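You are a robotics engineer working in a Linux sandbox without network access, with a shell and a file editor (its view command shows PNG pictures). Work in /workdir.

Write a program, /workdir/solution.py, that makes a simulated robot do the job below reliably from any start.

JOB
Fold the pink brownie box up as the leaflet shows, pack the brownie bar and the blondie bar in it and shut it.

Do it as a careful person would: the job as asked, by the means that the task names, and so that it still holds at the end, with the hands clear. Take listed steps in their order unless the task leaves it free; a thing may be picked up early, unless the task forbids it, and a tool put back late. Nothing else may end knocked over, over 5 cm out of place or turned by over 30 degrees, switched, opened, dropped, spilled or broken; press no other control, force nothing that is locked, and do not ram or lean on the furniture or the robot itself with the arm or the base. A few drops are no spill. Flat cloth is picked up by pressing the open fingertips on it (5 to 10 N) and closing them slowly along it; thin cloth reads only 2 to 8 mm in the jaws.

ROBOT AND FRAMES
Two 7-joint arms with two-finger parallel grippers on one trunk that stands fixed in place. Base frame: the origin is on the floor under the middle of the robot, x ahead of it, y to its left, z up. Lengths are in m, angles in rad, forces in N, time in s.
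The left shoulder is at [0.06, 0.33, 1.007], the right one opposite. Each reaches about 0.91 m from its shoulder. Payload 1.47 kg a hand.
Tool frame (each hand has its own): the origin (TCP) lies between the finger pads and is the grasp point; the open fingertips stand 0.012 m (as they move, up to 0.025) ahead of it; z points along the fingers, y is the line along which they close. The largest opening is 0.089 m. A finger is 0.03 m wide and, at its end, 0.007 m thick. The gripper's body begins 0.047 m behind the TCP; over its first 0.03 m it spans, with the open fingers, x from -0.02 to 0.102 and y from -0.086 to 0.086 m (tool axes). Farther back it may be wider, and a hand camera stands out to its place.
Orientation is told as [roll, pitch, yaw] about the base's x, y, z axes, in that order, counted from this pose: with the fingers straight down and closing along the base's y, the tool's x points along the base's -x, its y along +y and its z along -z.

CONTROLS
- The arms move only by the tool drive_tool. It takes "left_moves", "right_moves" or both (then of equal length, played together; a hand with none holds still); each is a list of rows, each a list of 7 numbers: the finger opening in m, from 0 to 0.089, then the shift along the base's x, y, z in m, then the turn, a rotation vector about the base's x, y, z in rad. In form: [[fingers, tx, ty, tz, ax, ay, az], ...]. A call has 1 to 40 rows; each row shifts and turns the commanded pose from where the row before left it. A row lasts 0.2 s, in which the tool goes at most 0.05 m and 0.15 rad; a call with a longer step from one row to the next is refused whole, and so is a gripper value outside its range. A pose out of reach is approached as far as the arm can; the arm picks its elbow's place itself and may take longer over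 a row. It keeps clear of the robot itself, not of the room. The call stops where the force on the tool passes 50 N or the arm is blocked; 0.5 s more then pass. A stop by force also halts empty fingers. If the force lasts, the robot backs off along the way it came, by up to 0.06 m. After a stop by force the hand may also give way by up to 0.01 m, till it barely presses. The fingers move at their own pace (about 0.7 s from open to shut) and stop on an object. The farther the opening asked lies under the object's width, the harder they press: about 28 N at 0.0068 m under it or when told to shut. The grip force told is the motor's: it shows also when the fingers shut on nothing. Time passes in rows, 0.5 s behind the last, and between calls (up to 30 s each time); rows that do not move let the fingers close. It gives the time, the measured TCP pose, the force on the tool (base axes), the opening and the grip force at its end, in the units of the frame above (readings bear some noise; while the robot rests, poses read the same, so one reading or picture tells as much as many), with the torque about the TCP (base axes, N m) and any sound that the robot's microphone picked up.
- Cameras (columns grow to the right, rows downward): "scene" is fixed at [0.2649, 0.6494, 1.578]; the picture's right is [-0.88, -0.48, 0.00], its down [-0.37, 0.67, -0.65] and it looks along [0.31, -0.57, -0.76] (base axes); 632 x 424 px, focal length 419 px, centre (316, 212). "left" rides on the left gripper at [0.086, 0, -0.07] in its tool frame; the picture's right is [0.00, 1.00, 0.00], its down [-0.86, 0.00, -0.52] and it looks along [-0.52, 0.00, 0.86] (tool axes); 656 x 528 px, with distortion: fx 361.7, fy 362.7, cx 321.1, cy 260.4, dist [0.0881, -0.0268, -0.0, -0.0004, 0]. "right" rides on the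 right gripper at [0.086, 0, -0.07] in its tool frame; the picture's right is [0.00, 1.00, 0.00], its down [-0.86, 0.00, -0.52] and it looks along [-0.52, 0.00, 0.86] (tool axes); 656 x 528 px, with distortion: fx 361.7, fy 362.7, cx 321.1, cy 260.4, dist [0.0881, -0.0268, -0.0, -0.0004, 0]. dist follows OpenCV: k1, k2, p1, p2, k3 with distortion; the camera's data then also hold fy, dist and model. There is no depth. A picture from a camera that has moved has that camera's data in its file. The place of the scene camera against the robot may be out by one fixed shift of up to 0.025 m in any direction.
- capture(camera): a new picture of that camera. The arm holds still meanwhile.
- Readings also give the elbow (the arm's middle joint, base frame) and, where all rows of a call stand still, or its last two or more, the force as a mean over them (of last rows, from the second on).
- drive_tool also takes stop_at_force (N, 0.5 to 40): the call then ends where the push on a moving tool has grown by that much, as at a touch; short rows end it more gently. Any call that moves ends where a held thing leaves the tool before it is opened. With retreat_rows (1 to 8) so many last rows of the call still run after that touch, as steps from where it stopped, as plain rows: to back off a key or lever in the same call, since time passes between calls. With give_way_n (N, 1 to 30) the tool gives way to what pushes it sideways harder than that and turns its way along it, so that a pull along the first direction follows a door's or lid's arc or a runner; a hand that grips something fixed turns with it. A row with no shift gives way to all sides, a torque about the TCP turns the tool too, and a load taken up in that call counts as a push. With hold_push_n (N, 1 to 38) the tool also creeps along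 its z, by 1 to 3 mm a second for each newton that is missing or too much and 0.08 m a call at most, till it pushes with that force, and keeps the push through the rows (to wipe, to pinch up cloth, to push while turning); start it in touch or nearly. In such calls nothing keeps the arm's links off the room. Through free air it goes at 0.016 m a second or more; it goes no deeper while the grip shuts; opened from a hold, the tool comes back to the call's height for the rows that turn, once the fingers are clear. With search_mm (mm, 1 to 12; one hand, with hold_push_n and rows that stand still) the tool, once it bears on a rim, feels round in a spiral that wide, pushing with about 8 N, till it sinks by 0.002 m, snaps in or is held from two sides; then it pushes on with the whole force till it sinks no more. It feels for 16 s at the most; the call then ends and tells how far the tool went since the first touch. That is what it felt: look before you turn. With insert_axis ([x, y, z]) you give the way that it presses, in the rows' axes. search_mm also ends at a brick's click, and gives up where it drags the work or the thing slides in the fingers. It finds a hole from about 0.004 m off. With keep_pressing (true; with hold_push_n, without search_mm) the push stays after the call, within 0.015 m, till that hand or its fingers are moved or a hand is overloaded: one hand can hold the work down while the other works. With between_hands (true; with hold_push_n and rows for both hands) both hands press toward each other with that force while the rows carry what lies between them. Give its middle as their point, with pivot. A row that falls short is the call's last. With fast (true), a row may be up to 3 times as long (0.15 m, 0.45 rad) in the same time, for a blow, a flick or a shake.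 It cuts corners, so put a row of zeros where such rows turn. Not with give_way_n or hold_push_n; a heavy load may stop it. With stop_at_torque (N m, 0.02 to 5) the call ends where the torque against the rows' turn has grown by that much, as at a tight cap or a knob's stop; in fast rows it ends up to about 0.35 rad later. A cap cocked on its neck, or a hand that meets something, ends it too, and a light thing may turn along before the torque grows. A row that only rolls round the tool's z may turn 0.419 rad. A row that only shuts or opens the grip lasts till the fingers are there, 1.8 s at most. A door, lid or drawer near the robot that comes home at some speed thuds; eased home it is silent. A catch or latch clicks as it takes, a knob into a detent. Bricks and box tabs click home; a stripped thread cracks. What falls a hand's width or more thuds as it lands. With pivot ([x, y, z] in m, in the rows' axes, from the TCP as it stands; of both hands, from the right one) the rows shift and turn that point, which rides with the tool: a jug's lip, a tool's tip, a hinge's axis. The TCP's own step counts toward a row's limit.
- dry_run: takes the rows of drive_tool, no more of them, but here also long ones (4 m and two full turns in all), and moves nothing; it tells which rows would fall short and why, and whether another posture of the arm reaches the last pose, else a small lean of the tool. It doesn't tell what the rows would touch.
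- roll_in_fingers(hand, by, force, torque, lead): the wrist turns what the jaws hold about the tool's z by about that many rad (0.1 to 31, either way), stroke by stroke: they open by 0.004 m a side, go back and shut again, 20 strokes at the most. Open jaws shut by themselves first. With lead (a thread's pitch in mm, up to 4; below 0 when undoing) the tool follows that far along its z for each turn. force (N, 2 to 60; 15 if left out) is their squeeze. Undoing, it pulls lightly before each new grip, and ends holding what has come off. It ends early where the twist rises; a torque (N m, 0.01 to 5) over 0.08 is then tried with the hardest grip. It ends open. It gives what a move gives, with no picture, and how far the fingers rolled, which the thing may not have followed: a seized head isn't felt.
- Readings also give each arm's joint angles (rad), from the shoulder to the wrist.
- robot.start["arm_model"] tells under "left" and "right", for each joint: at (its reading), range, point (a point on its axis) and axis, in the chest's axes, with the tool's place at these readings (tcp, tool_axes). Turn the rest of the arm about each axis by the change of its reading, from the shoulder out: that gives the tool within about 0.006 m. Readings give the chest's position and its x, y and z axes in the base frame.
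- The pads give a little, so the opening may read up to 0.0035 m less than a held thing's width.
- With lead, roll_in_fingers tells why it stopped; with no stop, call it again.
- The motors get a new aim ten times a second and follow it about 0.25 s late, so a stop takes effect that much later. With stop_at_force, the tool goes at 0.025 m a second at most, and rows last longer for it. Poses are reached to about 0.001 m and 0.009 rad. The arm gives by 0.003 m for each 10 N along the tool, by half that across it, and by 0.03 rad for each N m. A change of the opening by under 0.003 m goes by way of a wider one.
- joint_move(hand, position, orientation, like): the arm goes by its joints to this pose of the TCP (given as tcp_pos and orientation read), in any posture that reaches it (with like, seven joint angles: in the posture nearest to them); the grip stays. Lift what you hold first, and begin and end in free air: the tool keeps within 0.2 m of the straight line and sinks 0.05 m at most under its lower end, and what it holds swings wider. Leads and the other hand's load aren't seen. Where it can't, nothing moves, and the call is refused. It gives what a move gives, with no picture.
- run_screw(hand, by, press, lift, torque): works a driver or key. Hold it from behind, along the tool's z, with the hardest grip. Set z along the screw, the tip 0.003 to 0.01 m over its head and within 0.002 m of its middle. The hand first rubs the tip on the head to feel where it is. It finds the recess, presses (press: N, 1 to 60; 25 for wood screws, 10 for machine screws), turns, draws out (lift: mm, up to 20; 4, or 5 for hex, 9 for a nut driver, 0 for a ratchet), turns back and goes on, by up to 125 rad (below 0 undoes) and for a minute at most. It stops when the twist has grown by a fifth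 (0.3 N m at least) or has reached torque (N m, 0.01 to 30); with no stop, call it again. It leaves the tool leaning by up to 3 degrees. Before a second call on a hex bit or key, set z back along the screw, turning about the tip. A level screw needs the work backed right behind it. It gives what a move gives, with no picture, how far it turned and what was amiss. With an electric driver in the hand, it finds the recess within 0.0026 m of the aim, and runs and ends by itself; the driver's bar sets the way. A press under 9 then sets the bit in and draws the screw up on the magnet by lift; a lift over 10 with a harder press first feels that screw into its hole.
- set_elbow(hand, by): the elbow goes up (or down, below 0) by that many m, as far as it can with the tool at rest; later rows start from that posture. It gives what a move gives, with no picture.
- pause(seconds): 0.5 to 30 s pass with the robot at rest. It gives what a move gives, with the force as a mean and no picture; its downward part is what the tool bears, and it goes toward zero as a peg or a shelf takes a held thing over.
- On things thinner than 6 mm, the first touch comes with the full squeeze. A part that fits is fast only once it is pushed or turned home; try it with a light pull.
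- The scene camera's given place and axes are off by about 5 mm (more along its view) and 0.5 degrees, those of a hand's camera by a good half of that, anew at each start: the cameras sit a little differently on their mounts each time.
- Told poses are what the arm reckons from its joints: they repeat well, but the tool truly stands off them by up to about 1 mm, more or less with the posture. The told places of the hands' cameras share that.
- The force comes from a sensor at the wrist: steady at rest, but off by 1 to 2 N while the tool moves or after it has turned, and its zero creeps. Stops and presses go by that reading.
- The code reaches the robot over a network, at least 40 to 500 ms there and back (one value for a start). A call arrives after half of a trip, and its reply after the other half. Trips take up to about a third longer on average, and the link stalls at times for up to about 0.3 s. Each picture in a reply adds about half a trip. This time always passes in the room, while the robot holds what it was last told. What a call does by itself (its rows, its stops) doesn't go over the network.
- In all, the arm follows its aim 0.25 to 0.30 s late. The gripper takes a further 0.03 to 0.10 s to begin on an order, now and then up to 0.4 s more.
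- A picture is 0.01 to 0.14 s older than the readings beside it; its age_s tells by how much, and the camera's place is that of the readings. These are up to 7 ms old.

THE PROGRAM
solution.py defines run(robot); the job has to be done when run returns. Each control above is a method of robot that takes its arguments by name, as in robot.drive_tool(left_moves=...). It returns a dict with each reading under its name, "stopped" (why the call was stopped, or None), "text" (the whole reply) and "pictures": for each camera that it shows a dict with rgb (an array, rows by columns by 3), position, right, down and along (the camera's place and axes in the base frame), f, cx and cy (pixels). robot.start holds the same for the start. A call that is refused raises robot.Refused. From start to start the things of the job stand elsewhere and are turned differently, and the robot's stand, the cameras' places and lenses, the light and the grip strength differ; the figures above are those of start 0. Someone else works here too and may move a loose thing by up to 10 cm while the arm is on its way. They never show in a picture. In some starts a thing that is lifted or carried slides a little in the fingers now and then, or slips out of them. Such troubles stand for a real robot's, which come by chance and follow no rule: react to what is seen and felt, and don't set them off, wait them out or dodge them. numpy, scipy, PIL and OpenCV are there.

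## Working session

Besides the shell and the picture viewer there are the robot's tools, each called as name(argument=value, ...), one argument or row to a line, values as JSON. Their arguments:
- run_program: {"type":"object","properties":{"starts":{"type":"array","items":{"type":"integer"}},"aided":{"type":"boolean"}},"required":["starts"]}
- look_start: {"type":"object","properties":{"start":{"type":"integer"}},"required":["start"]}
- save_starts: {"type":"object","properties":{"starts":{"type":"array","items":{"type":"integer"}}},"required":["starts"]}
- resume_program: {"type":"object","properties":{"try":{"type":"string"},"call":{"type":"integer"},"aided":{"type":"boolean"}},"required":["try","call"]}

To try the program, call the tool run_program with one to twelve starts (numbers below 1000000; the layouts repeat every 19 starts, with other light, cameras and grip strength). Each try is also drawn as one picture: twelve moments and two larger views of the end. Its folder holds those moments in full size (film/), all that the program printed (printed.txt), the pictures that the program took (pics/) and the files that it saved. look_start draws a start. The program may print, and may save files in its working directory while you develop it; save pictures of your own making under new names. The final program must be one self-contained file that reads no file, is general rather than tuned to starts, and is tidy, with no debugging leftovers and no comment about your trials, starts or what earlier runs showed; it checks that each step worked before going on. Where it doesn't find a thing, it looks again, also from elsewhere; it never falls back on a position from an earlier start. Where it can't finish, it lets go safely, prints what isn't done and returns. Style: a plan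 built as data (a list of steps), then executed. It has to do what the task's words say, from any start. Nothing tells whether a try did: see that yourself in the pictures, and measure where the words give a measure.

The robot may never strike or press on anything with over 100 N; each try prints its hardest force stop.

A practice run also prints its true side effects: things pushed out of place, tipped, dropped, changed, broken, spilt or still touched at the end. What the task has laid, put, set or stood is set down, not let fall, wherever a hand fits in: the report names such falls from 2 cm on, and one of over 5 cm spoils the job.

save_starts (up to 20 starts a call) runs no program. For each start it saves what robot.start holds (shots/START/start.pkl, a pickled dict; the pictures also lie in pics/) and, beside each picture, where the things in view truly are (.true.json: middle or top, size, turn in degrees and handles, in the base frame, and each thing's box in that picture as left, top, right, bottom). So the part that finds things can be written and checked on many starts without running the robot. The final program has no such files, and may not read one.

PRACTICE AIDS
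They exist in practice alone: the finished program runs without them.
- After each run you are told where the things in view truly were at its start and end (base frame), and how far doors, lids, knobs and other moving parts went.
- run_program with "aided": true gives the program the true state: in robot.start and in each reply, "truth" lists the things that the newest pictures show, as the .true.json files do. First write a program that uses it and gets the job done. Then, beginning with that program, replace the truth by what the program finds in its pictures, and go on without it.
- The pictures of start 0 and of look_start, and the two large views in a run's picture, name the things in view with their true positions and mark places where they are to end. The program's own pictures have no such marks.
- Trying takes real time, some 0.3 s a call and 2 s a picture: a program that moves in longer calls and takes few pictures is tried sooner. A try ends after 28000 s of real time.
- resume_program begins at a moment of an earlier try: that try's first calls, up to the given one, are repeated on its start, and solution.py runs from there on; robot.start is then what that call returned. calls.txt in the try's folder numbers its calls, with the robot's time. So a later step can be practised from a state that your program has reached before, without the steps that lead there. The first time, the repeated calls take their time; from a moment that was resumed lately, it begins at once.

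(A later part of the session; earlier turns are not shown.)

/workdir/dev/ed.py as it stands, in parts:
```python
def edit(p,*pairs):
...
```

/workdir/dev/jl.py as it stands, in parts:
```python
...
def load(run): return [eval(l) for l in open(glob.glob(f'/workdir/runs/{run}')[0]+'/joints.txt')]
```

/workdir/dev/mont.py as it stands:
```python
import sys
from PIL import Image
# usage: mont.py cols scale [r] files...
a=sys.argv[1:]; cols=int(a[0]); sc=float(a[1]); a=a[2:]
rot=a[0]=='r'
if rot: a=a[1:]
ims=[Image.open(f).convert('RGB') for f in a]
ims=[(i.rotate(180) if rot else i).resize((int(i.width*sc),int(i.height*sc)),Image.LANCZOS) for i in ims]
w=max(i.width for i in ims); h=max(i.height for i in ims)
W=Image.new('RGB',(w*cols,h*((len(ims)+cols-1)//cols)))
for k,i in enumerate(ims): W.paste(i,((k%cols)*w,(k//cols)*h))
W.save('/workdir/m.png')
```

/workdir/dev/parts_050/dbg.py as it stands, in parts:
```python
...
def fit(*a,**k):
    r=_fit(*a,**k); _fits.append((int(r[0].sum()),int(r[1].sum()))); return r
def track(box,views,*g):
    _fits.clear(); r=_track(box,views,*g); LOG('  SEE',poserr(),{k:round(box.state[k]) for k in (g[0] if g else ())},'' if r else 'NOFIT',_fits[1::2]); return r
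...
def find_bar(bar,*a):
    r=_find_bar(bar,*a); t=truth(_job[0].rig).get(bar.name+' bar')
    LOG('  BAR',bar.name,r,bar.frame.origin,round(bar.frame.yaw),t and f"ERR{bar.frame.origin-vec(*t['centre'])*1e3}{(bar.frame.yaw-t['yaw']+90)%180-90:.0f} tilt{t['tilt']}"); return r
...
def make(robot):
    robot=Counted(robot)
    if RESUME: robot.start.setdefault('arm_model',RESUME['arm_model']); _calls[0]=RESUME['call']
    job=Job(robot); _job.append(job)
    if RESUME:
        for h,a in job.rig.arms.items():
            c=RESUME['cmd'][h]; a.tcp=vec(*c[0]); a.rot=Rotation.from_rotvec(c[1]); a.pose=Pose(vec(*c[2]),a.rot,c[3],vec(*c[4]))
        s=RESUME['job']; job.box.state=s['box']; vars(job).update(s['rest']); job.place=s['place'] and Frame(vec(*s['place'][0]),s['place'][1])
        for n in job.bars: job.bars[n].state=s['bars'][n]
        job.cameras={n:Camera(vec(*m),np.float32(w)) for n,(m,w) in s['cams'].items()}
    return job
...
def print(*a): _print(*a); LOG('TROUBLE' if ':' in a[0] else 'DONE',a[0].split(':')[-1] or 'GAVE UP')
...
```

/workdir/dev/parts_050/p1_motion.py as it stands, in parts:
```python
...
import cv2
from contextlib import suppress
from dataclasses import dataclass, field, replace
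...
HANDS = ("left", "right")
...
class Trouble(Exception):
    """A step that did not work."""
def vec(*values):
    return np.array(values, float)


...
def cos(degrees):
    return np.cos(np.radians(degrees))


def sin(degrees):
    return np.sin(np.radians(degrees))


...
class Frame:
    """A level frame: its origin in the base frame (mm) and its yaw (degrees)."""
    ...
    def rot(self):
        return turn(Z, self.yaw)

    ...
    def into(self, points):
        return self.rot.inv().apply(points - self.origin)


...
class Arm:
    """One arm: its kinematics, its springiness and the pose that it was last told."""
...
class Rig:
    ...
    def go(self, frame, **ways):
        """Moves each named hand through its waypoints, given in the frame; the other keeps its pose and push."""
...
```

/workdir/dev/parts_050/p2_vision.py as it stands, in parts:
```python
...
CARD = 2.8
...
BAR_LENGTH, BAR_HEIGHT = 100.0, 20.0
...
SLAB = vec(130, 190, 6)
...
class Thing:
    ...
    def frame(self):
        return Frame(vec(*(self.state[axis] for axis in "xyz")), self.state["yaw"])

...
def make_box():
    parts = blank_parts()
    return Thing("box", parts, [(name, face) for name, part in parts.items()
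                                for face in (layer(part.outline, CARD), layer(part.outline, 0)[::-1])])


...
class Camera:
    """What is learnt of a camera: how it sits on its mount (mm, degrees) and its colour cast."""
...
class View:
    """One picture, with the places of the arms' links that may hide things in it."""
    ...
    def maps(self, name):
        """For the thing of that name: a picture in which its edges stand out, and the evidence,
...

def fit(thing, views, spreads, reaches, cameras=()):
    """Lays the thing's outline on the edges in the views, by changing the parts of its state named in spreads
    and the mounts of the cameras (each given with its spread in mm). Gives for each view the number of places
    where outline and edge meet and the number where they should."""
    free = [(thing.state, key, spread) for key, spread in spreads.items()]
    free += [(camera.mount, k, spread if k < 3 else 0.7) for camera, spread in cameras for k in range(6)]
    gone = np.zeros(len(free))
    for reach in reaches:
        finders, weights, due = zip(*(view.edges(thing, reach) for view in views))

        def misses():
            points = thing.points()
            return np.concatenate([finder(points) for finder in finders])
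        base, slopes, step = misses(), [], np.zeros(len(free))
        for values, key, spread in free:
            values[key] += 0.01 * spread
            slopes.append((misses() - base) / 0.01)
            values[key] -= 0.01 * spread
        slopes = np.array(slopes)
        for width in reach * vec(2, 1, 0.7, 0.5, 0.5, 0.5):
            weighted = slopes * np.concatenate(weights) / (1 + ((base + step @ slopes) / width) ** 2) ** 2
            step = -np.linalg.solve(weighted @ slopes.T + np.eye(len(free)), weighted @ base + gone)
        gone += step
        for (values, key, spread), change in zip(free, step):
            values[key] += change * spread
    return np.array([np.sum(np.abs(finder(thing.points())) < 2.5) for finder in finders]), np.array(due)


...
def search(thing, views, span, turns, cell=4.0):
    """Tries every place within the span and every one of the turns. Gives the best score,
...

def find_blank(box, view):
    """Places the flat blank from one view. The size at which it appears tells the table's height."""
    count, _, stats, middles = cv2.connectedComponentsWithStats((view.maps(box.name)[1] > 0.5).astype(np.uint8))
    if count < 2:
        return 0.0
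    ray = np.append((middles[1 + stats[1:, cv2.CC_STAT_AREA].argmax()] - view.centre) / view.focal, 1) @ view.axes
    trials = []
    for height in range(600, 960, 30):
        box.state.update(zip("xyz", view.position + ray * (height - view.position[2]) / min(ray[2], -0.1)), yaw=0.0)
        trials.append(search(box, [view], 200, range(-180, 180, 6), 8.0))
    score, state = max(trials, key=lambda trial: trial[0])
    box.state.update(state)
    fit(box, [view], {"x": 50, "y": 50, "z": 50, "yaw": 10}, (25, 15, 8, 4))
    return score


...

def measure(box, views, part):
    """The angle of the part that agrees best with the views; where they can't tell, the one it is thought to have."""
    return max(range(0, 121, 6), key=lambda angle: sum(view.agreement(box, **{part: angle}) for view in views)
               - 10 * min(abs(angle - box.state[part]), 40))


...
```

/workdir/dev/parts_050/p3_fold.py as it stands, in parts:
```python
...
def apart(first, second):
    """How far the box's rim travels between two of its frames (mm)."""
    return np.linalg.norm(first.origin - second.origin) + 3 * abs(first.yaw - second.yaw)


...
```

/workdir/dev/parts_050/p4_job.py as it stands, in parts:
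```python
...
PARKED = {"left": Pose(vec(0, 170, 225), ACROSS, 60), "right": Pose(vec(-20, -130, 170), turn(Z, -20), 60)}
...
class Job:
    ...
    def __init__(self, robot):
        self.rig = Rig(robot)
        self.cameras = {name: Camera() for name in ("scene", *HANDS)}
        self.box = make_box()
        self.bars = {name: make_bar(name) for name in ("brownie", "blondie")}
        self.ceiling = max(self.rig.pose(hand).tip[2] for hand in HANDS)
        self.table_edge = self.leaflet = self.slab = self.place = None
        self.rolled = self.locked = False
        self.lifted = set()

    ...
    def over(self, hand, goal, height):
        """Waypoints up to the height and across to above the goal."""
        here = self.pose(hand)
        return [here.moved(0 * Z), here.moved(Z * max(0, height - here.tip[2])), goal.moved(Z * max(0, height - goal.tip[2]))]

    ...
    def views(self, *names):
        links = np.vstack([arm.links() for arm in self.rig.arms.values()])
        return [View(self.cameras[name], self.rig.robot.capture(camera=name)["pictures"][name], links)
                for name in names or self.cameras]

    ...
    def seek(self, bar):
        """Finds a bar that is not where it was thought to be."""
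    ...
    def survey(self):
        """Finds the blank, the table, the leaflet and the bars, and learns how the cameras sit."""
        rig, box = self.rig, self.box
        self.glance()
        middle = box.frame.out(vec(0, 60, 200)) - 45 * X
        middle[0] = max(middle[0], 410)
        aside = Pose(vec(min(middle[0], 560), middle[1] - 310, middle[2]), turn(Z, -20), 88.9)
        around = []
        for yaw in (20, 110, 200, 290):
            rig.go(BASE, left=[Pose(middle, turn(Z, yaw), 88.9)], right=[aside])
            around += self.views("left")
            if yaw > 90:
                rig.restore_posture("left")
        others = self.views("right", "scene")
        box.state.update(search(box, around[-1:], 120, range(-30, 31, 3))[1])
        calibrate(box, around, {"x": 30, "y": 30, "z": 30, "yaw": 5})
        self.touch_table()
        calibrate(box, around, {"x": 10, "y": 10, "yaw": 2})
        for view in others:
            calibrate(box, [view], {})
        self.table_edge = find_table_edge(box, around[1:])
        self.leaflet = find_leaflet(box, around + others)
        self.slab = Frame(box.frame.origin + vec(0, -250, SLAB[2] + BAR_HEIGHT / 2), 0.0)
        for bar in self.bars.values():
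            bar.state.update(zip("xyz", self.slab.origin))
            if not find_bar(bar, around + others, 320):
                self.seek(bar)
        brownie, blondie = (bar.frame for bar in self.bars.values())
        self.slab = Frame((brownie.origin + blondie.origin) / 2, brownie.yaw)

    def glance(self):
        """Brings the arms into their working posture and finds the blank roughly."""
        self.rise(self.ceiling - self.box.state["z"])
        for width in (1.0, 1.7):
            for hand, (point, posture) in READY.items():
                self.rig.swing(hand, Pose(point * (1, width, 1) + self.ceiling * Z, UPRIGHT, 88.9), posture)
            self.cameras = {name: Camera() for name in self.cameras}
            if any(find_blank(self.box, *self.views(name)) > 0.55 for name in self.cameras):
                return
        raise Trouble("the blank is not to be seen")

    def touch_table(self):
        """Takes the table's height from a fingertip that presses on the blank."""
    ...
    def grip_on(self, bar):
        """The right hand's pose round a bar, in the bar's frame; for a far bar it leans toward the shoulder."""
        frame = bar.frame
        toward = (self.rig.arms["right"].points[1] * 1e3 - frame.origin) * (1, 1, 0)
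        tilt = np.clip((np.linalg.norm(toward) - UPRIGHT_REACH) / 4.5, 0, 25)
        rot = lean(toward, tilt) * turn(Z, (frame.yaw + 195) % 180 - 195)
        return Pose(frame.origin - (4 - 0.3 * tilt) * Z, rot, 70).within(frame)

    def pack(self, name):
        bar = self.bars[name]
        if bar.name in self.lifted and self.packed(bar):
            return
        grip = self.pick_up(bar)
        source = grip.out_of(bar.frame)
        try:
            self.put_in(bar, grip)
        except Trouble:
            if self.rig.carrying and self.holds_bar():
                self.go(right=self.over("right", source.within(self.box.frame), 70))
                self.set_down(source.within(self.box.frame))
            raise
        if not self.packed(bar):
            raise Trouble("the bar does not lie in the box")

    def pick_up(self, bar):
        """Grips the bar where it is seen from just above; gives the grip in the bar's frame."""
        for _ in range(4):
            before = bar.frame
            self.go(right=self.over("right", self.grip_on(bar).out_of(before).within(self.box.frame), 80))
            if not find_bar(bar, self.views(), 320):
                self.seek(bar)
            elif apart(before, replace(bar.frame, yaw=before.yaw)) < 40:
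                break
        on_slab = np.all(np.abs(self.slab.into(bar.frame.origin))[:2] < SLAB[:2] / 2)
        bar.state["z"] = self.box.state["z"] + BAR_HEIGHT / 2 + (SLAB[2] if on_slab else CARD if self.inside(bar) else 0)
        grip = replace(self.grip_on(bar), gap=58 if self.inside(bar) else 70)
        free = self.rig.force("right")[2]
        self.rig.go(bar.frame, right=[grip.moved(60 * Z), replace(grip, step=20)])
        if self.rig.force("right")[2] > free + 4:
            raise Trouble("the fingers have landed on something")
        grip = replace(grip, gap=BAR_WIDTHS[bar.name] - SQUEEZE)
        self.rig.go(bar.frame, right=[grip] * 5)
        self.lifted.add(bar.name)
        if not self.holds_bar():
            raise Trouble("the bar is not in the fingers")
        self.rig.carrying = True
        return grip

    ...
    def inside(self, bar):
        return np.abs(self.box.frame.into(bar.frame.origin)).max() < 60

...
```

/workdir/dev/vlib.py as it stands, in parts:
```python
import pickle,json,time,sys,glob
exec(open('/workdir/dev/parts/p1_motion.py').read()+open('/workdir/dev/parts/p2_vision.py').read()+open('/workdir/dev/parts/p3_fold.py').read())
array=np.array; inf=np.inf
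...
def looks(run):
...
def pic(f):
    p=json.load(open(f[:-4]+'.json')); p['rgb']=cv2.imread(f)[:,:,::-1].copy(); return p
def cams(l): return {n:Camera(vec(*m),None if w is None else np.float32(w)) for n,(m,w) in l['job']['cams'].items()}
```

View /workdir/m.png

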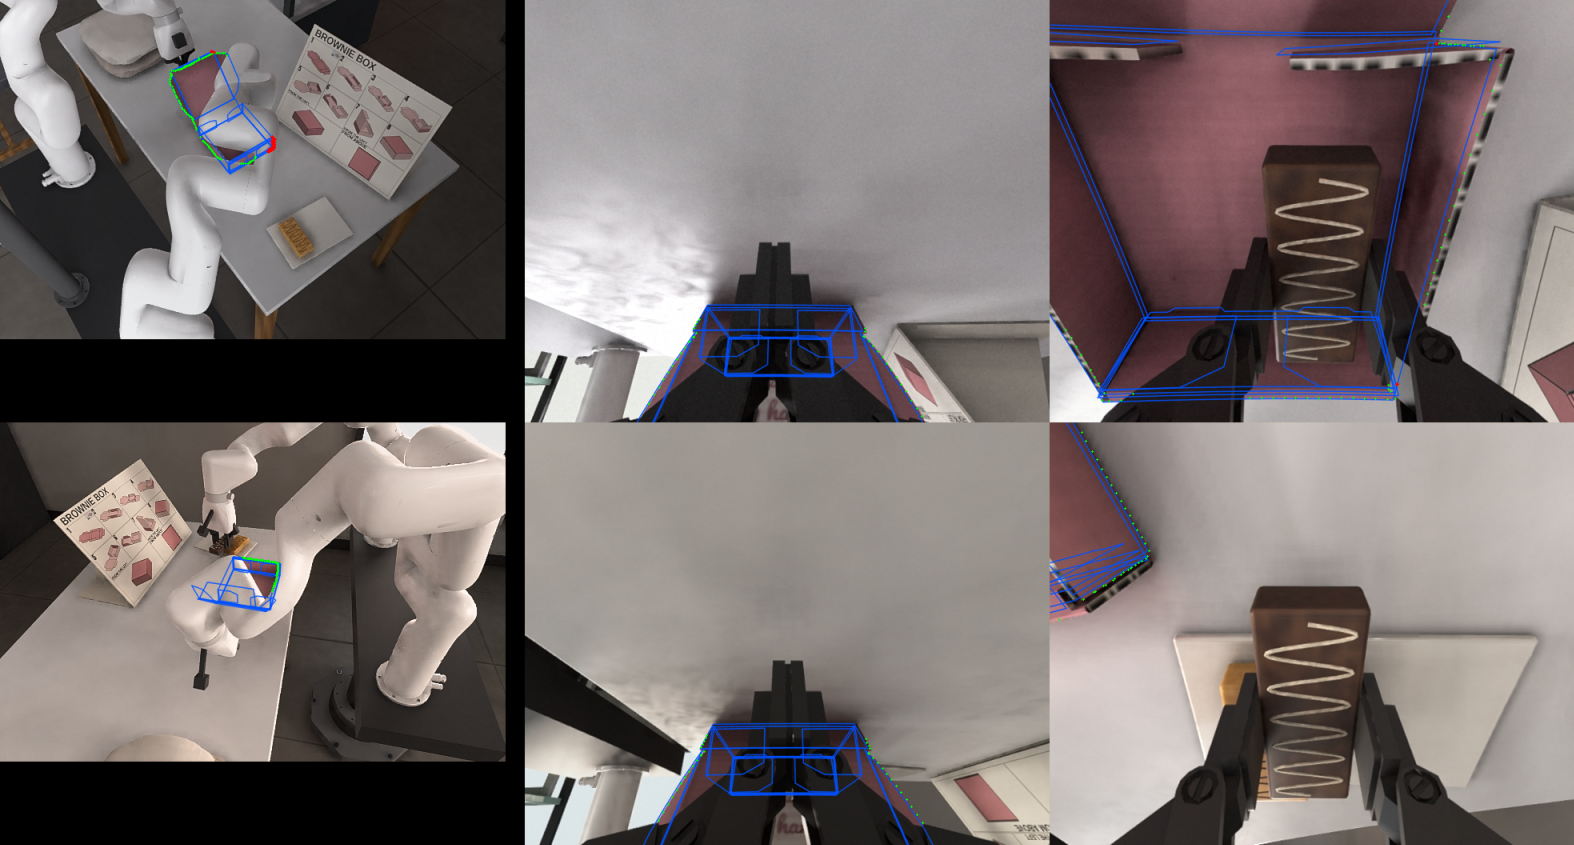

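```bash
cd /workdir/dev; cat > t13.py <<'E'
# per look: met/due per camera at the tracked state
from vlib import *
import os
out={}
for run in sys.argv[1:]:
    L=looks(run); log=open(glob.glob(f'/workdir/runs/{run}')[0]+'/log.txt').read()
    steps={}
    s=0
    for line in log.split('\n'):
        if line.startswith('STEP'): s=int(line.split()[1])
        m=re.match(r'\d+ #(\d+) (\w+)',line)
        if m: steps[int(m[1])]=(s,m[2])
    J={j['call']:j for j in map(eval,open(glob.glob(f'/workdir/runs/{run}')[0]+'/joints.txt'))}
    for l in L:
        if l['tag']!='see': continue
        key=steps[max(c for c in steps if c<l['call'])]
        nxt=[c for c in J if c>l['call']]
        if not nxt: continue
        C=cams(l); b=make_box(); b.state=dict(J[min(nxt)]['job']['box'])
        V=[View(C[c],pic(f),l['links']) for c,f in l['files'].items()]
        met,due=fit(b,V,{'x':1,'y':1},(3,))
        out.setdefault(key,[]).append((met,due))
for k,v in out.items():
    m=np.array([a for a,_ in v]); d=np.array([a for _,a in v])
    print(k,'scene met min',m[:,0].min(),'ratio min %.2f'%(m[:,0]/(d[:,0]+.1)).min(),'| L',m[:,1].min(),'miss',(d-m)[:,1].max(),'| R',m[:,2].min(),'miss',(d-m)[:,2].max(),'| hands met min',m[:,1:].sum(1).min(),'ratio min %.2f'%(m[:,1:].sum(1)/d[:,1:].sum(1)).min(),'all %.2f'%(m.sum(1)/d.sum(1)).min())
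E
time python3 t13.py 052_start19 052_start24 052_start26 052_start31 052_start32 052_start33 052_start35 052_start36
```

```text
(1, 'drag') scene met min 142 ratio min 0.94 | L 89 miss 3 | R 65 miss 3 | hands met min 155 ratio min 0.97 all 0.97
(1, 'rise') scene met min 115 ratio min 0.86 | L 157 miss 6 | R 102 miss 4 | hands met min 267 ratio min 0.97 all 0.95
(2, 'hold') scene met min 95 ratio min 0.90 | L 80 miss 8 | R 61 miss 3 | hands met min 144 ratio min 0.94 all 0.93
(2, 'stroke') scene met min 99 ratio min 0.95 | L 60 miss 3 | R 49 miss 1 | hands met min 112 ratio min 0.97 all 0.96
(2, 'crease') scene met min 156 ratio min 0.81 | L 51 miss 27 | R 49 miss 1 | hands met min 100 ratio min 0.79 all 0.86
(3, 'hold') scene met min 168 ratio min 0.75 | L 77 miss 2 | R 148 miss 1 | hands met min 225 ratio min 0.99 all 0.85
(3, 'stroke') scene met min 166 ratio min 0.67 | L 58 miss 2 | R 128 miss 3 | hands met min 186 ratio min 0.98 all 0.80
(3, 'crease') scene met min 145 ratio min 0.71 | L 53 miss 5 | R 122 miss 2 | hands met min 179 ratio min 0.97 all 0.83
(4, 'hold') scene met min 139 ratio min 0.72 | L 116 miss 4 | R 41 miss 4 | hands met min 163 ratio min 0.96 all 0.82
(4, 'fold_ear') scene met min 109 ratio min 0.67 | L 136 miss 1 | R 28 miss 1 | hands met min 170 ratio min 0.99 all 0.80
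(5, 'fold_ear') scene met min 137 ratio min 0.90 | L 74 miss 1 | R 27 miss 0 | hands met min 102 ratio min 0.99 all 0.94
(6, 'hold') scene met min 183 ratio min 0.92 | L 135 miss 7 | R 52 miss 1 | hands met min 189 ratio min 0.96 all 0.95
(6, 'fold_ear') scene met min 156 ratio min 0.90 | L 11 miss 7 | R 78 miss 3 | hands met min 90 ratio min 0.93 all 0.91
(7, 'fold_ear') scene met min 92 ratio min 0.84 | L 8 miss 5 | R 133 miss 4 | hands met min 142 ratio min 0.95 all 0.90
(7, 'park') scene met min 163 ratio min 0.92 | L 189 miss 17 | R 117 miss 7 | hands met min 306 ratio min 0.94 all 0.94
(8, 'hold') scene met min 187 ratio min 0.91 | L 100 miss 7 | R 111 miss 1 | hands met min 216 ratio min 0.96 all 0.95
(8, 'raise_front') scene met min 76 ratio min 0.92 | L 4 miss 4 | R 108 miss 18 | hands met min 116 ratio min 0.87 all 0.90
(9, 'press_ears') scene met min 80 ratio min 0.95 | L 55 miss 11 | R 117 miss 19 | hands met min 172 ratio min 0.86 all 0.91
(9, 'seat_tabs') scene met min 59 ratio min 0.91 | L 8 miss 5 | R 99 miss 16 | hands met min 114 ratio min 0.87 all 0.88
(9, 'lock_front') scene met min 78 ratio min 0.91 | L 105 miss 3 | R 107 miss 9 | hands met min 214 ratio min 0.95 all 0.95
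(10, 'pull') scene met min 93 ratio min 0.85 | L 187 miss 11 | R 122 miss 6 | hands met min 310 ratio min 0.96 all 0.94
(10, 'rise') scene met min 92 ratio min 0.92 | L 236 miss 10 | R 126 miss 20 | hands met min 362 ratio min 0.93 all 0.94
(11, 'hold') scene met min 108 ratio min 0.63 | L 140 miss 6 | R 64 miss 6 | hands met min 204 ratio min 0.96 all 0.82
(11, 'stroke') scene met min 98 ratio min 0.66 | L 63 miss 3 | R 46 miss 2 | hands met min 111 ratio min 0.96 all 0.79
(11, 'crease') scene met min 82 ratio min 0.68 | L 100 miss 4 | R 46 miss 2 | hands met min 148 ratio min 0.98 all 0.83
(12, 'hold') scene met min 60 ratio min 0.82 | L 129 miss 16 | R 83 miss 3 | hands met min 215 ratio min 0.93 all 0.90
(12, 'stroke') scene met min 53 ratio min 0.87 | L 57 miss 3 | R 48 miss 6 | hands met min 111 ratio min 0.94 all 0.92
(12, 'crease') scene met min 49 ratio min 0.87 | L 91 miss 3 | R 53 miss 3 | hands met min 150 ratio min 0.98 all 0.92
(13, 'hold') scene met min 77 ratio min 0.65 | L 71 miss 2 | R 85 miss 4 | hands met min 156 ratio min 0.97 all 0.82
(13, 'stroke') scene met min 64 ratio min 0.58 | L 51 miss 1 | R 48 miss 6 | hands met min 101 ratio min 0.94 all 0.72
(13, 'crease') scene met min 68 ratio min 0.58 | L 71 miss 4 | R 47 miss 1 | hands met min 124 ratio min 0.97 all 0.75
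(14, 'hold') scene met min 126 ratio min 0.92 | L 79 miss 3 | R 156 miss 9 | hands met min 241 ratio min 0.96 all 0.96
(14, 'raise_back') scene met min 14 ratio min 0.23 | L 25 miss 8 | R 73 miss 2 | hands met min 99 ratio min 0.92 all 0.73
(15, 'put_in') scene met min 41 ratio min 0.43 | L 23 miss 7 | R 10 miss 12 | hands met min 44 ratio min 0.85 all 0.63
(16, 'put_in') scene met min 38 ratio min 0.42 | L 24 miss 9 | R 30 miss 8 | hands met min 57 ratio min 0.79 all 0.73
(17, 'hold') scene met min 83 ratio min 0.76 | L 13 miss 23 | R 146 miss 16 | hands met min 160 ratio min 0.85 all 0.82
(17, 'shut_lid') scene met min 8 ratio min 0.44 | L 53 miss 58 | R 133 miss 22 | hands met min 200 ratio min 0.78 all 0.81
(15, 'park') scene met min 86 ratio min 0.64 | L 241 miss 4 | R 125 miss 1 | hands met min 366 ratio min 0.99 all 0.89
(16, 'park') scene met min 238 ratio min 0.95 | L 248 miss 0 | R 124 miss 4 | hands met min 372 ratio min 0.99 all 0.97
real	0m50.017s
user	0m42.835s
sys	0m1.064s
```

save_starts(
  starts=[100,101,102,103,104,105,106,107,108,109,110,111,112,113,114,115,116,117,118,119],
)

```text
shots/100: start.pkl, pics/000_scene.true.json, pics/000_right.true.json, pics/000_left.true.json
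shots/101: start.pkl, pics/000_scene.true.json, pics/000_right.true.json, pics/000_left.true.json
shots/102: start.pkl, pics/000_scene.true.json, pics/000_right.true.json, pics/000_left.true.json
shots/103: start.pkl, pics/000_scene.true.json, pics/000_right.true.json, pics/000_left.true.json
shots/104: start.pkl, pics/000_scene.true.json, pics/000_right.true.json, pics/000_left.true.json
shots/105: start.pkl, pics/000_scene.true.json, pics/000_right.true.json, pics/000_left.true.json
shots/106: start.pkl, pics/000_scene.true.json, pics/000_right.true.json, pics/000_left.true.json
shots/107: start.pkl, pics/000_scene.true.json, pics/000_right.true.json, pics/000_left.true.json
shots/108: start.pkl, pics/000_scene.true.json, pics/000_right.true.json, pics/000_left.true.json
shots/109: start.pkl, pics/000_scene.true.json, pics/000_right.true.json, pics/000_left.true.json
shots/110: start.pkl, pics/000_scene.true.json, pics/000_right.true.json, pics/000_left.true.json
shots/111: start.pkl, pics/000_scene.true.json, pics/000_right.true.json, pics/000_left.true.json
shots/112: start.pkl, pics/000_scene.true.json, pics/000_right.true.json, pics/000_left.true.json
shots/113: start.pkl, pics/000_scene.true.json, pics/000_right.true.json, pics/000_left.true.json
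shots/114: start.pkl, pics/000_scene.true.json, pics/000_right.true.json, pics/000_left.true.json
shots/115: start.pkl, pics/000_scene.true.json, pics/000_right.true.json, pics/000_left.true.json
shots/116: start.pkl, pics/000_scene.true.json, pics/000_right.true.json, pics/000_left.true.json
shots/117: start.pkl, pics/000_scene.true.json, pics/000_right.true.json, pics/000_left.true.json
shots/118: start.pkl, pics/000_scene.true.json, pics/000_right.true.json, pics/000_left.true.json
shots/119: start.pkl, pics/000_scene.true.json, pics/000_right.true.json, pics/000_left.true.json
```

```bash
cd /workdir/dev; cat > t14.py <<'E'
# replay track with/without scene; with shifted prior
from vlib import *
SH={'near side':'LS','far side':'RS','near front ear':'LFE','far front ear':'RFE','near back ear':'LBE','far back ear':'RBE','front wall':'FW','wall top':'WT','inner wall':'IW','back wall':'BW','lid':'LID','near wing':'LW','far wing':'RW','flap':'FL'}
out={}; rng=np.random.default_rng(int(sys.argv[2][-2:]))
for run in sys.argv[2:]:
    L=looks(run); log=open(glob.glob(f'/workdir/runs/{run}')[0]+'/log.txt').read()
    steps={}; s=0
    for line in log.split('\n'):
        if line.startswith('STEP'): s=int(line.split()[1])
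        m=re.match(r'\d+ #(\d+) (\w+)',line)
        if m: steps[int(m[1])]=(s,m[2])
    for l in L:
        if l['tag']!='see' or not l['true']: continue
        key=steps[max(c for c in steps if c<l['call'])]+(len(l['expected'][0]) if l['expected'] else 0,)
        C=cams(l); b=make_box()
        V=[View(C[c],pic(f),l['links']) for c,f in l['files'].items()]
        T=Frame(vec(*l['true'][:3]),l['true'][3]); r=[]
        a=rng.uniform(0,6.28); sh=rng.uniform(15,60)*vec(np.cos(a),np.sin(a))
        for vs,shift in((V,vec(0,0)),(V[-2:],vec(0,0)),(V[-2:],sh),(V[-2:],T.rot.apply(Y)[:2]*rng.choice([-20,20]))):
            b.state=dict(l['job']['box']); b.state['x']+=shift[0]; b.state['y']+=shift[1]
            ok=track(b,vs,*l['expected'])
            g=l['expected'][0] if l['expected'] else {}
            e=[b.state[k]-l['angles'].get(SH[k],0) for k in g]
            r.append((ok,np.linalg.norm((b.frame.origin-T.origin)[:2])+1.5*abs(b.frame.yaw-T.yaw),max(e,key=abs,default=0)))
        out.setdefault(key,[]).append(r)
pickle.dump(out,open(sys.argv[1],'wb'))
E
cat > t14s.py <<'E'
import pickle,sys,numpy as np
out={}
for f in sys.argv[1:]:
    for k,v in pickle.load(open(f,'rb')).items(): out.setdefault(k,[]).extend(v)
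for k,v in out.items():
    v=np.array(v,float); print(*k,*['| no%d e%.1f a%d'%((v[:,i,0]==0).sum(),np.max(v[:,i,1]*v[:,i,0]),max(v[:,i,2]*v[:,i,0],key=abs)) for i in range(v.shape[1])])
E
export OMP_NUM_THREADS=1 OPENBLAS_NUM_THREADS=1; time (python3 t14.py /tmp/o1 052_start19 052_start24 052_start26 & python3 t14.py /tmp/o2 052_start31 052_start32 052_start33; wait); python3 t14s.py /tmp/o1 /tmp/o2 | sed 's/no0 //g; s/ a0//g'
```

```text
1 drag 0 | e2.8 | e2.8 | e2.9 | e3.1
1 rise 0 | e2.6 | e2.6 | e2.6 | e2.6
2 hold 0 | e2.4 | e2.6 | e2.5 | e2.6
2 stroke 1 | e2.2 a-1 | e2.1 a-1 | e2.1 a-1 | e3.9 a1
2 crease 1 | e5.6 a-4 | e4.4 a2 | e4.2 a6 | e5.9 a5
3 hold 0 | e2.3 | e2.1 | e2.1 | e2.3
3 stroke 1 | e2.4 a-1 | e2.1 a-1 | e2.2 a-1 | e3.0 a-1
3 crease 1 | e2.5 | e1.9 | e48.7 | e3.9
4 hold 0 | e2.6 | e2.4 | e2.4 | e3.4
4 fold_ear 1 | e3.1 a1 | e2.5 a-90 | e2.5 a-89 | e2.9 a-88
5 fold_ear 1 | e3.1 a-4 | e4.6 a-3 | no2 e4.7 a-3 | e21.0 a-4
6 hold 0 | e2.2 | e2.4 | e2.3 | e2.3
6 fold_ear 1 | e2.2 a-21 | e2.5 a-3 | no1 e2.7 a-3 | e2.5 a-3
7 fold_ear 1 | e1.7 a-91 | e1.9 a-91 | e2.8 a-91 | e2.0 a-91
7 park 1 | e2.3 a-1 | e2.2 a-1 | e2.3 a-1 | e2.3 a1
8 hold 0 | e2.1 | e2.2 | no1 e2.2 | e2.2
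8 raise_front 1 | e2.6 a10 | e2.9 a9 | e2.4 a10 | e3.1 a9
9 press_ears 2 | e2.6 a-1 | e2.6 a-1 | no1 e2.6 a-6 | e3.2 a-1
9 seat_tabs 0 | e2.3 | e2.3 | no1 e7.7 | e5.0
9 lock_front 1 | e2.5 a-3 | e2.4 a-3 | e5.5 a-8 | e4.1 a4
10 pull 0 | e2.4 | e2.2 | e2.2 | e2.2
10 rise 0 | e2.7 | e2.6 | e2.6 | e2.6
11 hold 0 | e2.8 | e2.8 | e2.8 | e2.9
11 stroke 1 | e3.3 | e4.9 a1 | e5.0 a1 | e5.0 a1
11 crease 1 | e3.4 a1 | e3.7 a1 | e3.8 a1 | e3.8 a1
12 hold 0 | e3.1 | e2.9 | e3.0 | e3.0
12 stroke 1 | e2.4 | e3.4 | e3.1 | e4.8
12 crease 1 | e2.3 | e2.8 | e2.8 | e2.8
13 hold 0 | e2.7 | e3.8 | e3.8 | e3.1
13 stroke 1 | e4.1 | e3.2 | e3.5 | e2.7 a1
14 hold 0 | e2.6 | e2.6 | e2.4 | e2.8
14 raise_back 2 | e1.8 a2 | e2.4 a2 | no2 e37.6 a-10 | e4.4 a2
15 put_in 0 | no2 e3.9 | no1 e3.8 | no6 e18.4 | e4.0
16 put_in 0 | e5.2 | e3.9 | no7 e2.3 | e5.2
17 hold 0 | e2.1 | e2.7 | no1 e1.9 | e1.9
17 shut_lid 2 | e2.4 a-1 | e2.4 a-1 | no1 e2.9 a-1 | e2.6 a-1
17 shut_lid 3 | e4.0 a-5 | e5.9 a-7 | e7.1 a-8 | e7.1 a-57
17 park 4 | e3.0 a-4 | e3.0 a-5 | e2.9 a-5 | e3.0 a-5
15 park 0 | e1.8 | e1.9 | e1.8 | e1.8
13 crease 1 | e3.7 a1 | e4.9 a3 | e4.9 a4 | e4.7 a3
real	6m44.162s
user	12m48.872s
sys	0m0.810s
```

```bash
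cd /workdir/dev; cat ed.py; cat > e1.py <<'E'
from ed import edit
edit('p2_vision.py',
(('def find_blank(box, view):','def measure(box, views, part):'),'''def find_blank(box, views):
    """Places the flat blank by the view in which its outline fits best, and tells whether it does fit.
    The size at which it appears tells the table's height."""
    before, trials = box.state, [(0, box.state)]
    for view in views:
        count, _, stats, middles = cv2.connectedComponentsWithStats((view.maps(box.name)[1] > 0.5).astype(np.uint8))
        for height in range(600, 960, 30) if count > 1 else ():
            ray = np.append((middles[1 + stats[1:, cv2.CC_STAT_AREA].argmax()] - view.centre) / view.focal, 1) @ view.axes
            x, y, z = view.position + ray * (height - view.position[2]) / min(ray[2], -0.1)
            box.state = {**before, "x": x, "y": y, "z": z}
            box.state.update(search(box, [view], 200, range(-180, 180, 8), 8.0)[1])
            met, due = map(sum, fit(box, [view], {"x": 50, "y": 50, "z": 50, "yaw": 10}, (25, 15, 8, 4)))
            if met > max(70, 0.75 * due):
                trials.append((4 * met - 3 * due, box.state))
    box.state = max(trials, key=lambda trial: trial[0])[1]
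    return len(trials) > 1


def calibrate(box, views, spreads):
    """Learns how a camera sits from its views of the flat blank; with spreads, the blank's place as well."""
    met, due = fit(box, views, spreads, (25, 15, 8, 5, 3, 3), views[0].camera)
    if np.any(met < 0.7 * due):
        raise Trouble("the pictures of the blank do not agree")


'''),
('def fit(thing, views, spreads, reaches, cameras=()):','def fit(thing, views, spreads, reaches, camera=None):'),
('''    and the mounts of the cameras (each given with its spread in mm). Gives for each view the number of places
    where outline and edge meet and the number where they should."""''','''    and the mount of the camera, if one is given. Gives for each view the number of places where outline and
    edge meet and the number where they should."""'''),
('''    free += [(camera.mount, k, spread if k < 3 else 0.7) for camera, spread in cameras for k in range(6)]''','''    free += [(camera.mount, k, 5 if k < 3 else 0.7) for k in range(6) if camera]'''))
E
python3 e1.py; cat > t15.py <<'E'
from vlib import *
for s in eval(sys.argv[1]):
    st=pickle.load(open(f'/workdir/shots/{s}/start.pkl','rb'))
    A=[Arm(h,st) for h in HANDS]
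    for a in A: a.joints=vec(*st[a.name+'_joint angles'])
    links=np.vstack([a.links() for a in A]); T=None
    for c in st['pictures']:
        for t in (lambda j: j if isinstance(j,list) else j.get('things',j))(json.load(open(f'/workdir/shots/{s}/pics/000_{c}.true.json'))):
            if t['name']=='pink brownie box': T=t
    o=f'{s} '; t0=time.time()
    for c in('scene','left','right'):
        b=make_box(); ok=find_blank(b,[View(Camera(),st['pictures'][c],links)])
        o+=f' {c[0]}:'+(f"{(b.frame.origin-vec(*T['centre'])*1e3).round().astype(int)}{(b.frame.yaw-T['yaw']+180)%360-180:.0f}" if ok and T else str(ok))
    print(o,'%.0fs'%(time.time()-t0))
E
export OMP_NUM_THREADS=1 OPENBLAS_NUM_THREADS=1; python3 t15.py 'range(100,110)' >/tmp/a & python3 t15.py 'range(110,120)' > /tmp/b; wait; cat /tmp/a /tmp/b
```

```text
def edit(p,*pairs):
    p='/workdir/dev/parts/'+p; s=open(p).read()
    for a,b in pairs:
        if isinstance(a,tuple):
            i=s.index(a[0]); j=s.index(a[1],i) if a[1] else len(s); s=s[:i]+b+s[j:]
        else:
            assert s.count(a)==1,(s.count(a),a); s=s.replace(a,b)
    open(p,'w').write(s)
100  s:[-1 18 -2]-1 l:[ 2 -3 -7]-0 r:[ 1  0 -8]-0 6s
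101  s:[-12  -9   0]0 l:[-1 -2 -1]0 r:[ 1 -2  0]-0 6s
102  s:[-17  -9  10]1 l:[ 4  2 -2]0 r:[ 0 -2 -3]1 6s
103  s:[22  7 -4]0 l:[-5  3  3]1 r:[ 0 -4 -3]1 6s
104  s:[-11  -1  10]-1 l:[ 1  1 -2]-1 r:[ 1 -2  1]-0 6s
105  s:[15 -8 11]-0 l:[ 3 -2 -4]-0 r:False 7s
106  s:[-5  3 11]-1 l:[ 1  0 -1]-0 r:False 5s
107  s:[-15 -16  11]0 l:[0 3 4]0 r:False 7s
108  s:[-8 16 16]-0 l:[-2 -1 -5]-0 r:False 4s
109  s:[-14  10  -5]0 l:[ 0 -4  0]-0 r:[-1  3 -2]-0 6s
110  s:[-21   7   5]-0 l:[-2  3  3]-0 r:False 6s
111  s:[-6 15  1]-1 l:[ 3 -6  1]-0 r:[-1 -3 -6]-0 5s
112  s:[ 7 16  2]1 l:[-2  4  2]0 r:False 5s
113  s:[ 4 11  6]-0 l:[-5 -1  1]0 r:False 4s
114  s:[-16  20  -2]-0 l:[-4 -2 -4]-1 r:[-2  4 -2]-0 6s
115  s:[-20   3  -7]0 l:[-4 -3  2]0 r:False 4s
116  s:[-18  -8  14]1 l:[-2  0  1]0 r:[ 0 -5  0]1 7s
117  s:[-17   0  -4]0 l:[-4 -9  0]0 r:False 5s
118  s:[-14 -12  12]0 l:[ 2 -4 -1]-0 r:[-2 -3 -3]-1 6s
119  s:[13 11 16]-0 l:[-2 -7 -4]-1 r:[-3  1  1]-0 6s
```

```bash
cd /workdir/dev; cat > t16.py <<'E'
from vlib import *
for d in sorted(glob.glob('/workdir/runs/052_*')):
    L=looks(d.split('/')[-1]); o=d[-2:]
    for c in HANDS:
        fs=[d+f'/pics/000_{c}.png']+[l['files'][c] for l in L if c in l['files'] and l['tag']=='survey'][:1]+[l['files'][c] for l in L if c in l['files'] and l['tag']=='see'][1:2]
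        for f in fs:
            cam=Camera(); View(cam,pic(f),L[0]['links']); w=cam.white; o+=' %.2f/%.2f'%(w[0]/w[1],w[2]/w[1])
        o+=' |'
    print(o)
E
python3 t16.py; cd ..; python3 dev/mont.py 5 0.45 shots/1[01]?/pics/000_right.png
```

```text
19 1.05/0.96 1.05/0.96 1.05/0.97 | 1.03/0.95 1.03/0.95 1.03/0.95 |
24 1.03/0.96 1.03/0.96 1.03/0.96 | 1.03/0.98 1.03/0.98 1.04/0.98 |
26 1.02/0.96 1.03/0.97 1.02/0.96 | 1.02/0.97 1.02/0.97 1.03/0.94 |
28 1.04/0.95 1.04/0.95 | 1.12/0.92 1.12/0.91 |
30 1.00/1.02 1.00/1.02 | 1.06/0.96 1.02/1.01 |
31 1.02/1.01 1.02/1.01 1.02/1.01 | 1.03/0.99 1.02/0.99 1.02/1.00 |
32 1.06/0.98 1.06/0.98 1.06/0.99 | 1.10/0.94 1.03/0.99 1.04/0.98 |
33 1.03/0.99 1.03/1.00 1.03/1.00 | 1.03/0.97 1.03/0.97 1.03/0.97 |
35 1.03/0.96 1.05/0.95 1.04/0.97 | 1.07/0.96 1.07/0.96 1.08/0.94 |
36 1.02/0.98 1.01/0.98 1.02/0.99 | 1.04/0.98 1.03/0.98 1.04/0.97 |
```

View /workdir/m.png

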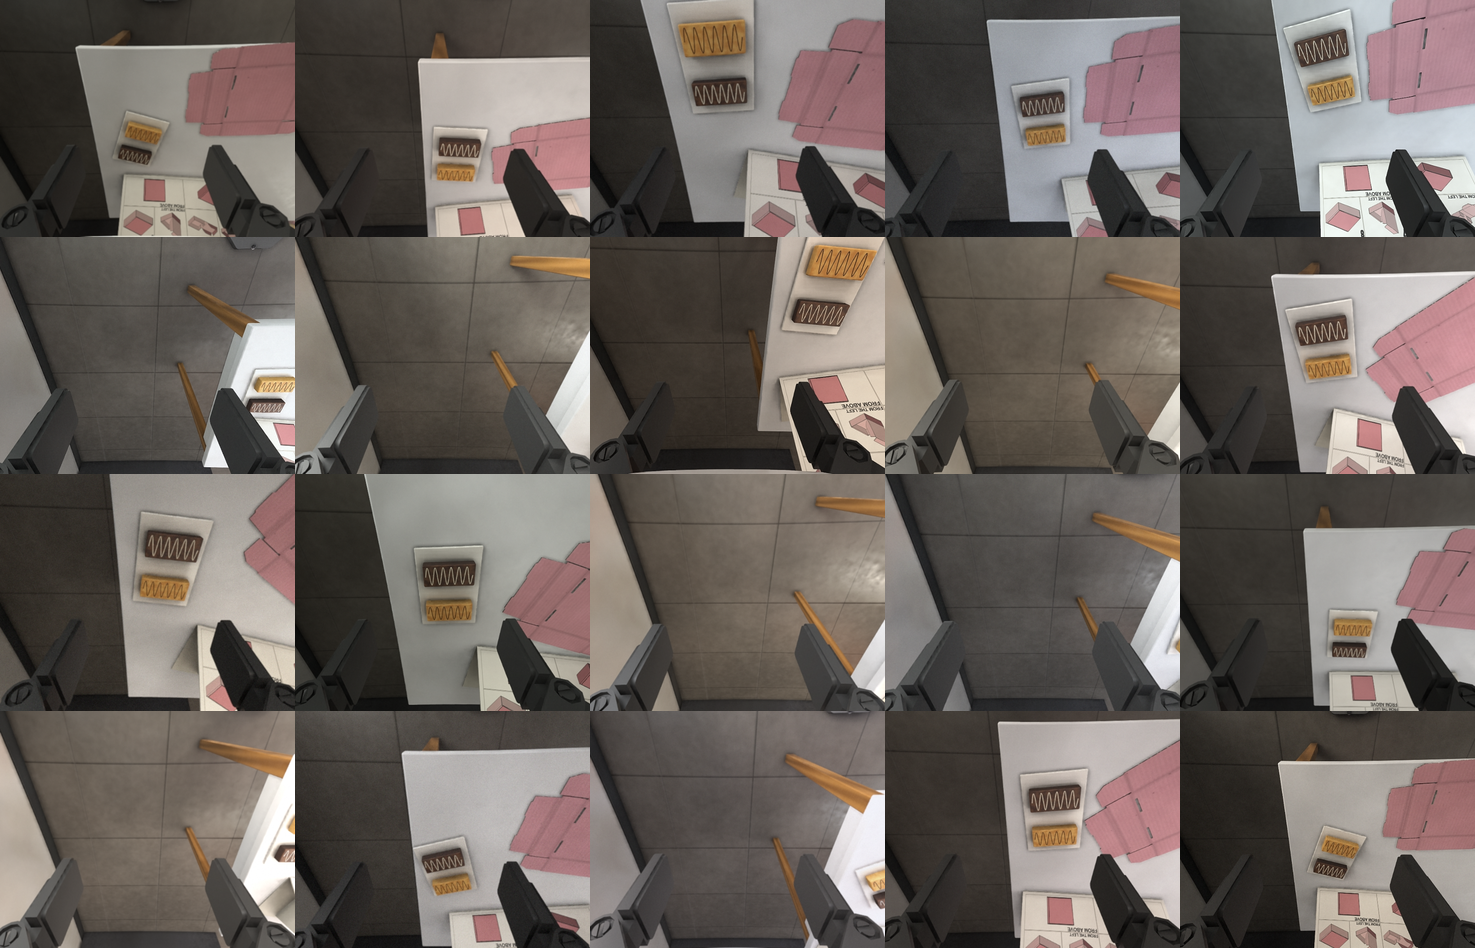

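```bash
cd /workdir/dev; cat > e1.py <<'E'
from ed import edit
edit('p4_job.py',
('''        self.cameras = {name: Camera() for name in ("scene", *HANDS)}
''','''        self.cameras = defaultdict(Camera)
'''),
('for name in names or self.cameras]','for name in names or HANDS]'),
('''        self.glance()
''','''        self.glance()
        self.cameras.clear()
'''),
(('        others = self.views("right", "scene")','        self.table_edge = find_table'),'''        others = self.views("right")
        find_blank(box, around)
        calibrate(box, around, {"x": 30, "y": 30, "z": 30, "yaw": 5})
        self.touch_table()
        calibrate(box, around, {"x": 10, "y": 10, "yaw": 2})
        calibrate(box, others, {})
'''),
('''            self.cameras = {name: Camera() for name in self.cameras}
            if any(find_blank(self.box, *self.views(name)) > 0.55 for name in self.cameras):
''','''            self.cameras.clear()
            if find_blank(self.box, self.views("scene", *HANDS)):
'''),
('''        bar = self.bars[name]
        if bar.name in self.lifted''','''        bar = self.bars[name]
        self.go(left=self.over("left", PARKED["left"], 225))
        if bar.name in self.lifted'''),
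(('            if not find_bar(bar, self.views(), 320):\n                self.seek(bar)\n            elif','        grip = replace(self.grip_on(bar), gap=58'),'''            if not find_bar(bar, self.views(), 320):
                self.seek(bar)
            on_slab = np.all(np.abs(self.slab.into(bar.frame.origin))[:2] < SLAB[:2] / 2)
            bar.state["z"] = self.box.state["z"] + BAR_HEIGHT / 2 + (SLAB[2] if on_slab else CARD if self.inside(bar) else 0)
            if apart(before, replace(bar.frame, yaw=before.yaw)) < 40 and abs(bar.state["z"] - before.origin[2]) < 1:
                break
'''))
edit('p1_motion.py',('from contextlib','from collections import defaultdict\nfrom contextlib'))
edit('dbg.py',("job.cameras={n:Camera(vec(*m),np.float32(w)) for n,(m,w) in s['cams'].items()}","job.cameras.update({n:Camera(vec(*m),np.float32(w)) for n,(m,w) in s['cams'].items()})"))
E
python3 e1.py; cat reach.py; cat armgap.py
```

```text
# whole plan on the kinematic stand-in: python3 reach.py "[layouts]" [c]
from fake import *
import glob,clear
exec(''.join(open(f).read() for f in sorted(glob.glob('parts/p[0-8]*.py'))))
np.set_printoptions(precision=2,suppress=True,linewidth=200)
L=pickle.load(open('layouts.pkl','rb'))
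def seq(n,parked=False):
    global track,find_blank,calibrate,find_table_edge,find_leaflet,find_bar,search
    l=L[n]; f=Fake(n); job=Job(f); Job.views=lambda s,*a:[None]*max(1,len(a))
    def track(b,v,e={},*a): b.state.update(e); return True
    def find_blank(b,v): b.state.update(zip(('x','y','z','yaw'),l['box'])); return 1
    calibrate=lambda *a:None; search=lambda *a:(1,{}); find_table_edge=lambda *a:l['edge']; find_leaflet=lambda *a:l['leaflet']
    def find_bar(b,*a):
        if f.tag.startswith('0'): b.state.update(l['bars'][b.name])
        if a[1]==60: b.state.update(x=b.state['x']+(30 if b.name=='brownie' else -30),yaw=job.box.state['yaw']+90)
        return True
    Job.touch_table=lambda s:s.go(left=[resting_pose(0,40,ACROSS).moved(25*Z)])
    f.pl=[]; Job.holds_bar=lambda s:True; Rig.force=lambda s,h,*a:np.random.randn(3)*(20,20,0)
    for i,st in enumerate(PLAN):
        f.tag=f'{i}{st.skill.__name__[-5:]}'
        if parked and i: job.park()
        st.skill(job,*st.arguments); job.box.state.update({k:v[0] for k,v in st.folds.items()})
        if 'place' in st.skill.__name__: f.pl.append(job.place.origin[:2].round().tolist())
    return f
import os; exec(os.environ.get('X',''))
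for n in eval(sys.argv[1]):
    f=seq(n,'p' in sys.argv[-1]); print(n,round(f.t),f.pl,end=' ')
    E={}
    for h in f.H:
        for t,r in f.rec:
            q=r[h]['q']; m=np.minimum(q-f.K[h].lim[:,0],f.K[h].lim[:,1]-q)
            for k,c,v in(('err',r[h]['err']>1.5,r[h]['err']),('str',q[3]<.7,-q[3]*100),('j%d'%(m.argmin()+1),m.min()<.15,-m.min()*100),('elb',r[h]['P'][3,2]<1000,-r[h]['P'][3,2])):
                if c: k=f'{t}:{h[0]}{k}'; E[k]=max(E.get(k,-9999),round(v))
    print(' '.join(f'{k}={abs(v)}' for k,v in E.items()))
    if 'q' in sys.argv[-1]:
        for h in f.H: Q=np.array([r[h]['q'] for t,r in f.rec]); print('  ',h[0],Q.min(0),Q.max(0),round(min(r[h]['P'][3,2] for t,r in f.rec)))
    if 'c' in sys.argv[-1]:
        G={}; last=None
        for t,r in f.rec:
            P=[Pose(r[h]['t']+r[h]['R'][:,2]*tip_length(r[h]['g']),Rotation.from_matrix(r[h]['R']@DOWN),r[h]['g']) for h in f.H]; k=np.r_[P[0].tip,P[1].tip]
            if np.linalg.norm(P[0].tip-P[1].tip)>260 or last is not None and np.abs(k-last).max()<6: continue
            last=k; G[t]=min(G.get(t,999),clear.gap(*P)[0])
        print({k:v for k,v in G.items() if v<40})
    if 'v' in sys.argv[-1]:
        R=[r for t,r in f.rec if t.startswith(sys.argv[2])]
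        for r in R[::int(sys.argv[3])]: print(*[f"{(r[h]['t']).round()} {r[h]['q']} e{r[h]['err']:.0f}" for h in f.H])
from vlib import *
from scipy.spatial.distance import cdist
def chain(a,q):
    tcp,ax,P,J=a.forward(np.array(q)); A=J[3:].T
    k=P[4]+A[4]*((P[3]-P[4])@A[4]); top=tcp+ax[:,2]*((P[5]-tcp)@ax[:,2])
    C=np.vstack([P[3],k,P[5],top,tcp-.1*ax[:,2]])*1e3
    return np.linspace(C[:-1],C[1:],12).transpose(1,0,2).reshape(-1,3)
if __name__=='__main__':
  for d in sorted(glob.glob(f'/workdir/runs/{sys.argv[1]}*')):
    st=pickle.load(open('/workdir/shots/%d/start.pkl'%(int(d.split('start')[-1])%19),'rb')); A=[Arm(h,st) for h in HANDS]; R={}
    for x in map(eval,open(d+'/joints.txt')):
        D=cdist(*[chain(a,x[a.name+'_joint angles']) for a in A]); i,j=np.unravel_index(D.argmin(),D.shape)
        R[x['tag']]=min(R.get(x['tag'],(999,)),(round(D.min()),x['call'],round(float(i/12),1),round(float(j/12),1)))
    print(d[-12:],sorted((v,k) for k,v in R.items())[:6])
  print(np.round(A[0].points*1e3),A[0].tool_point*1e3)
```

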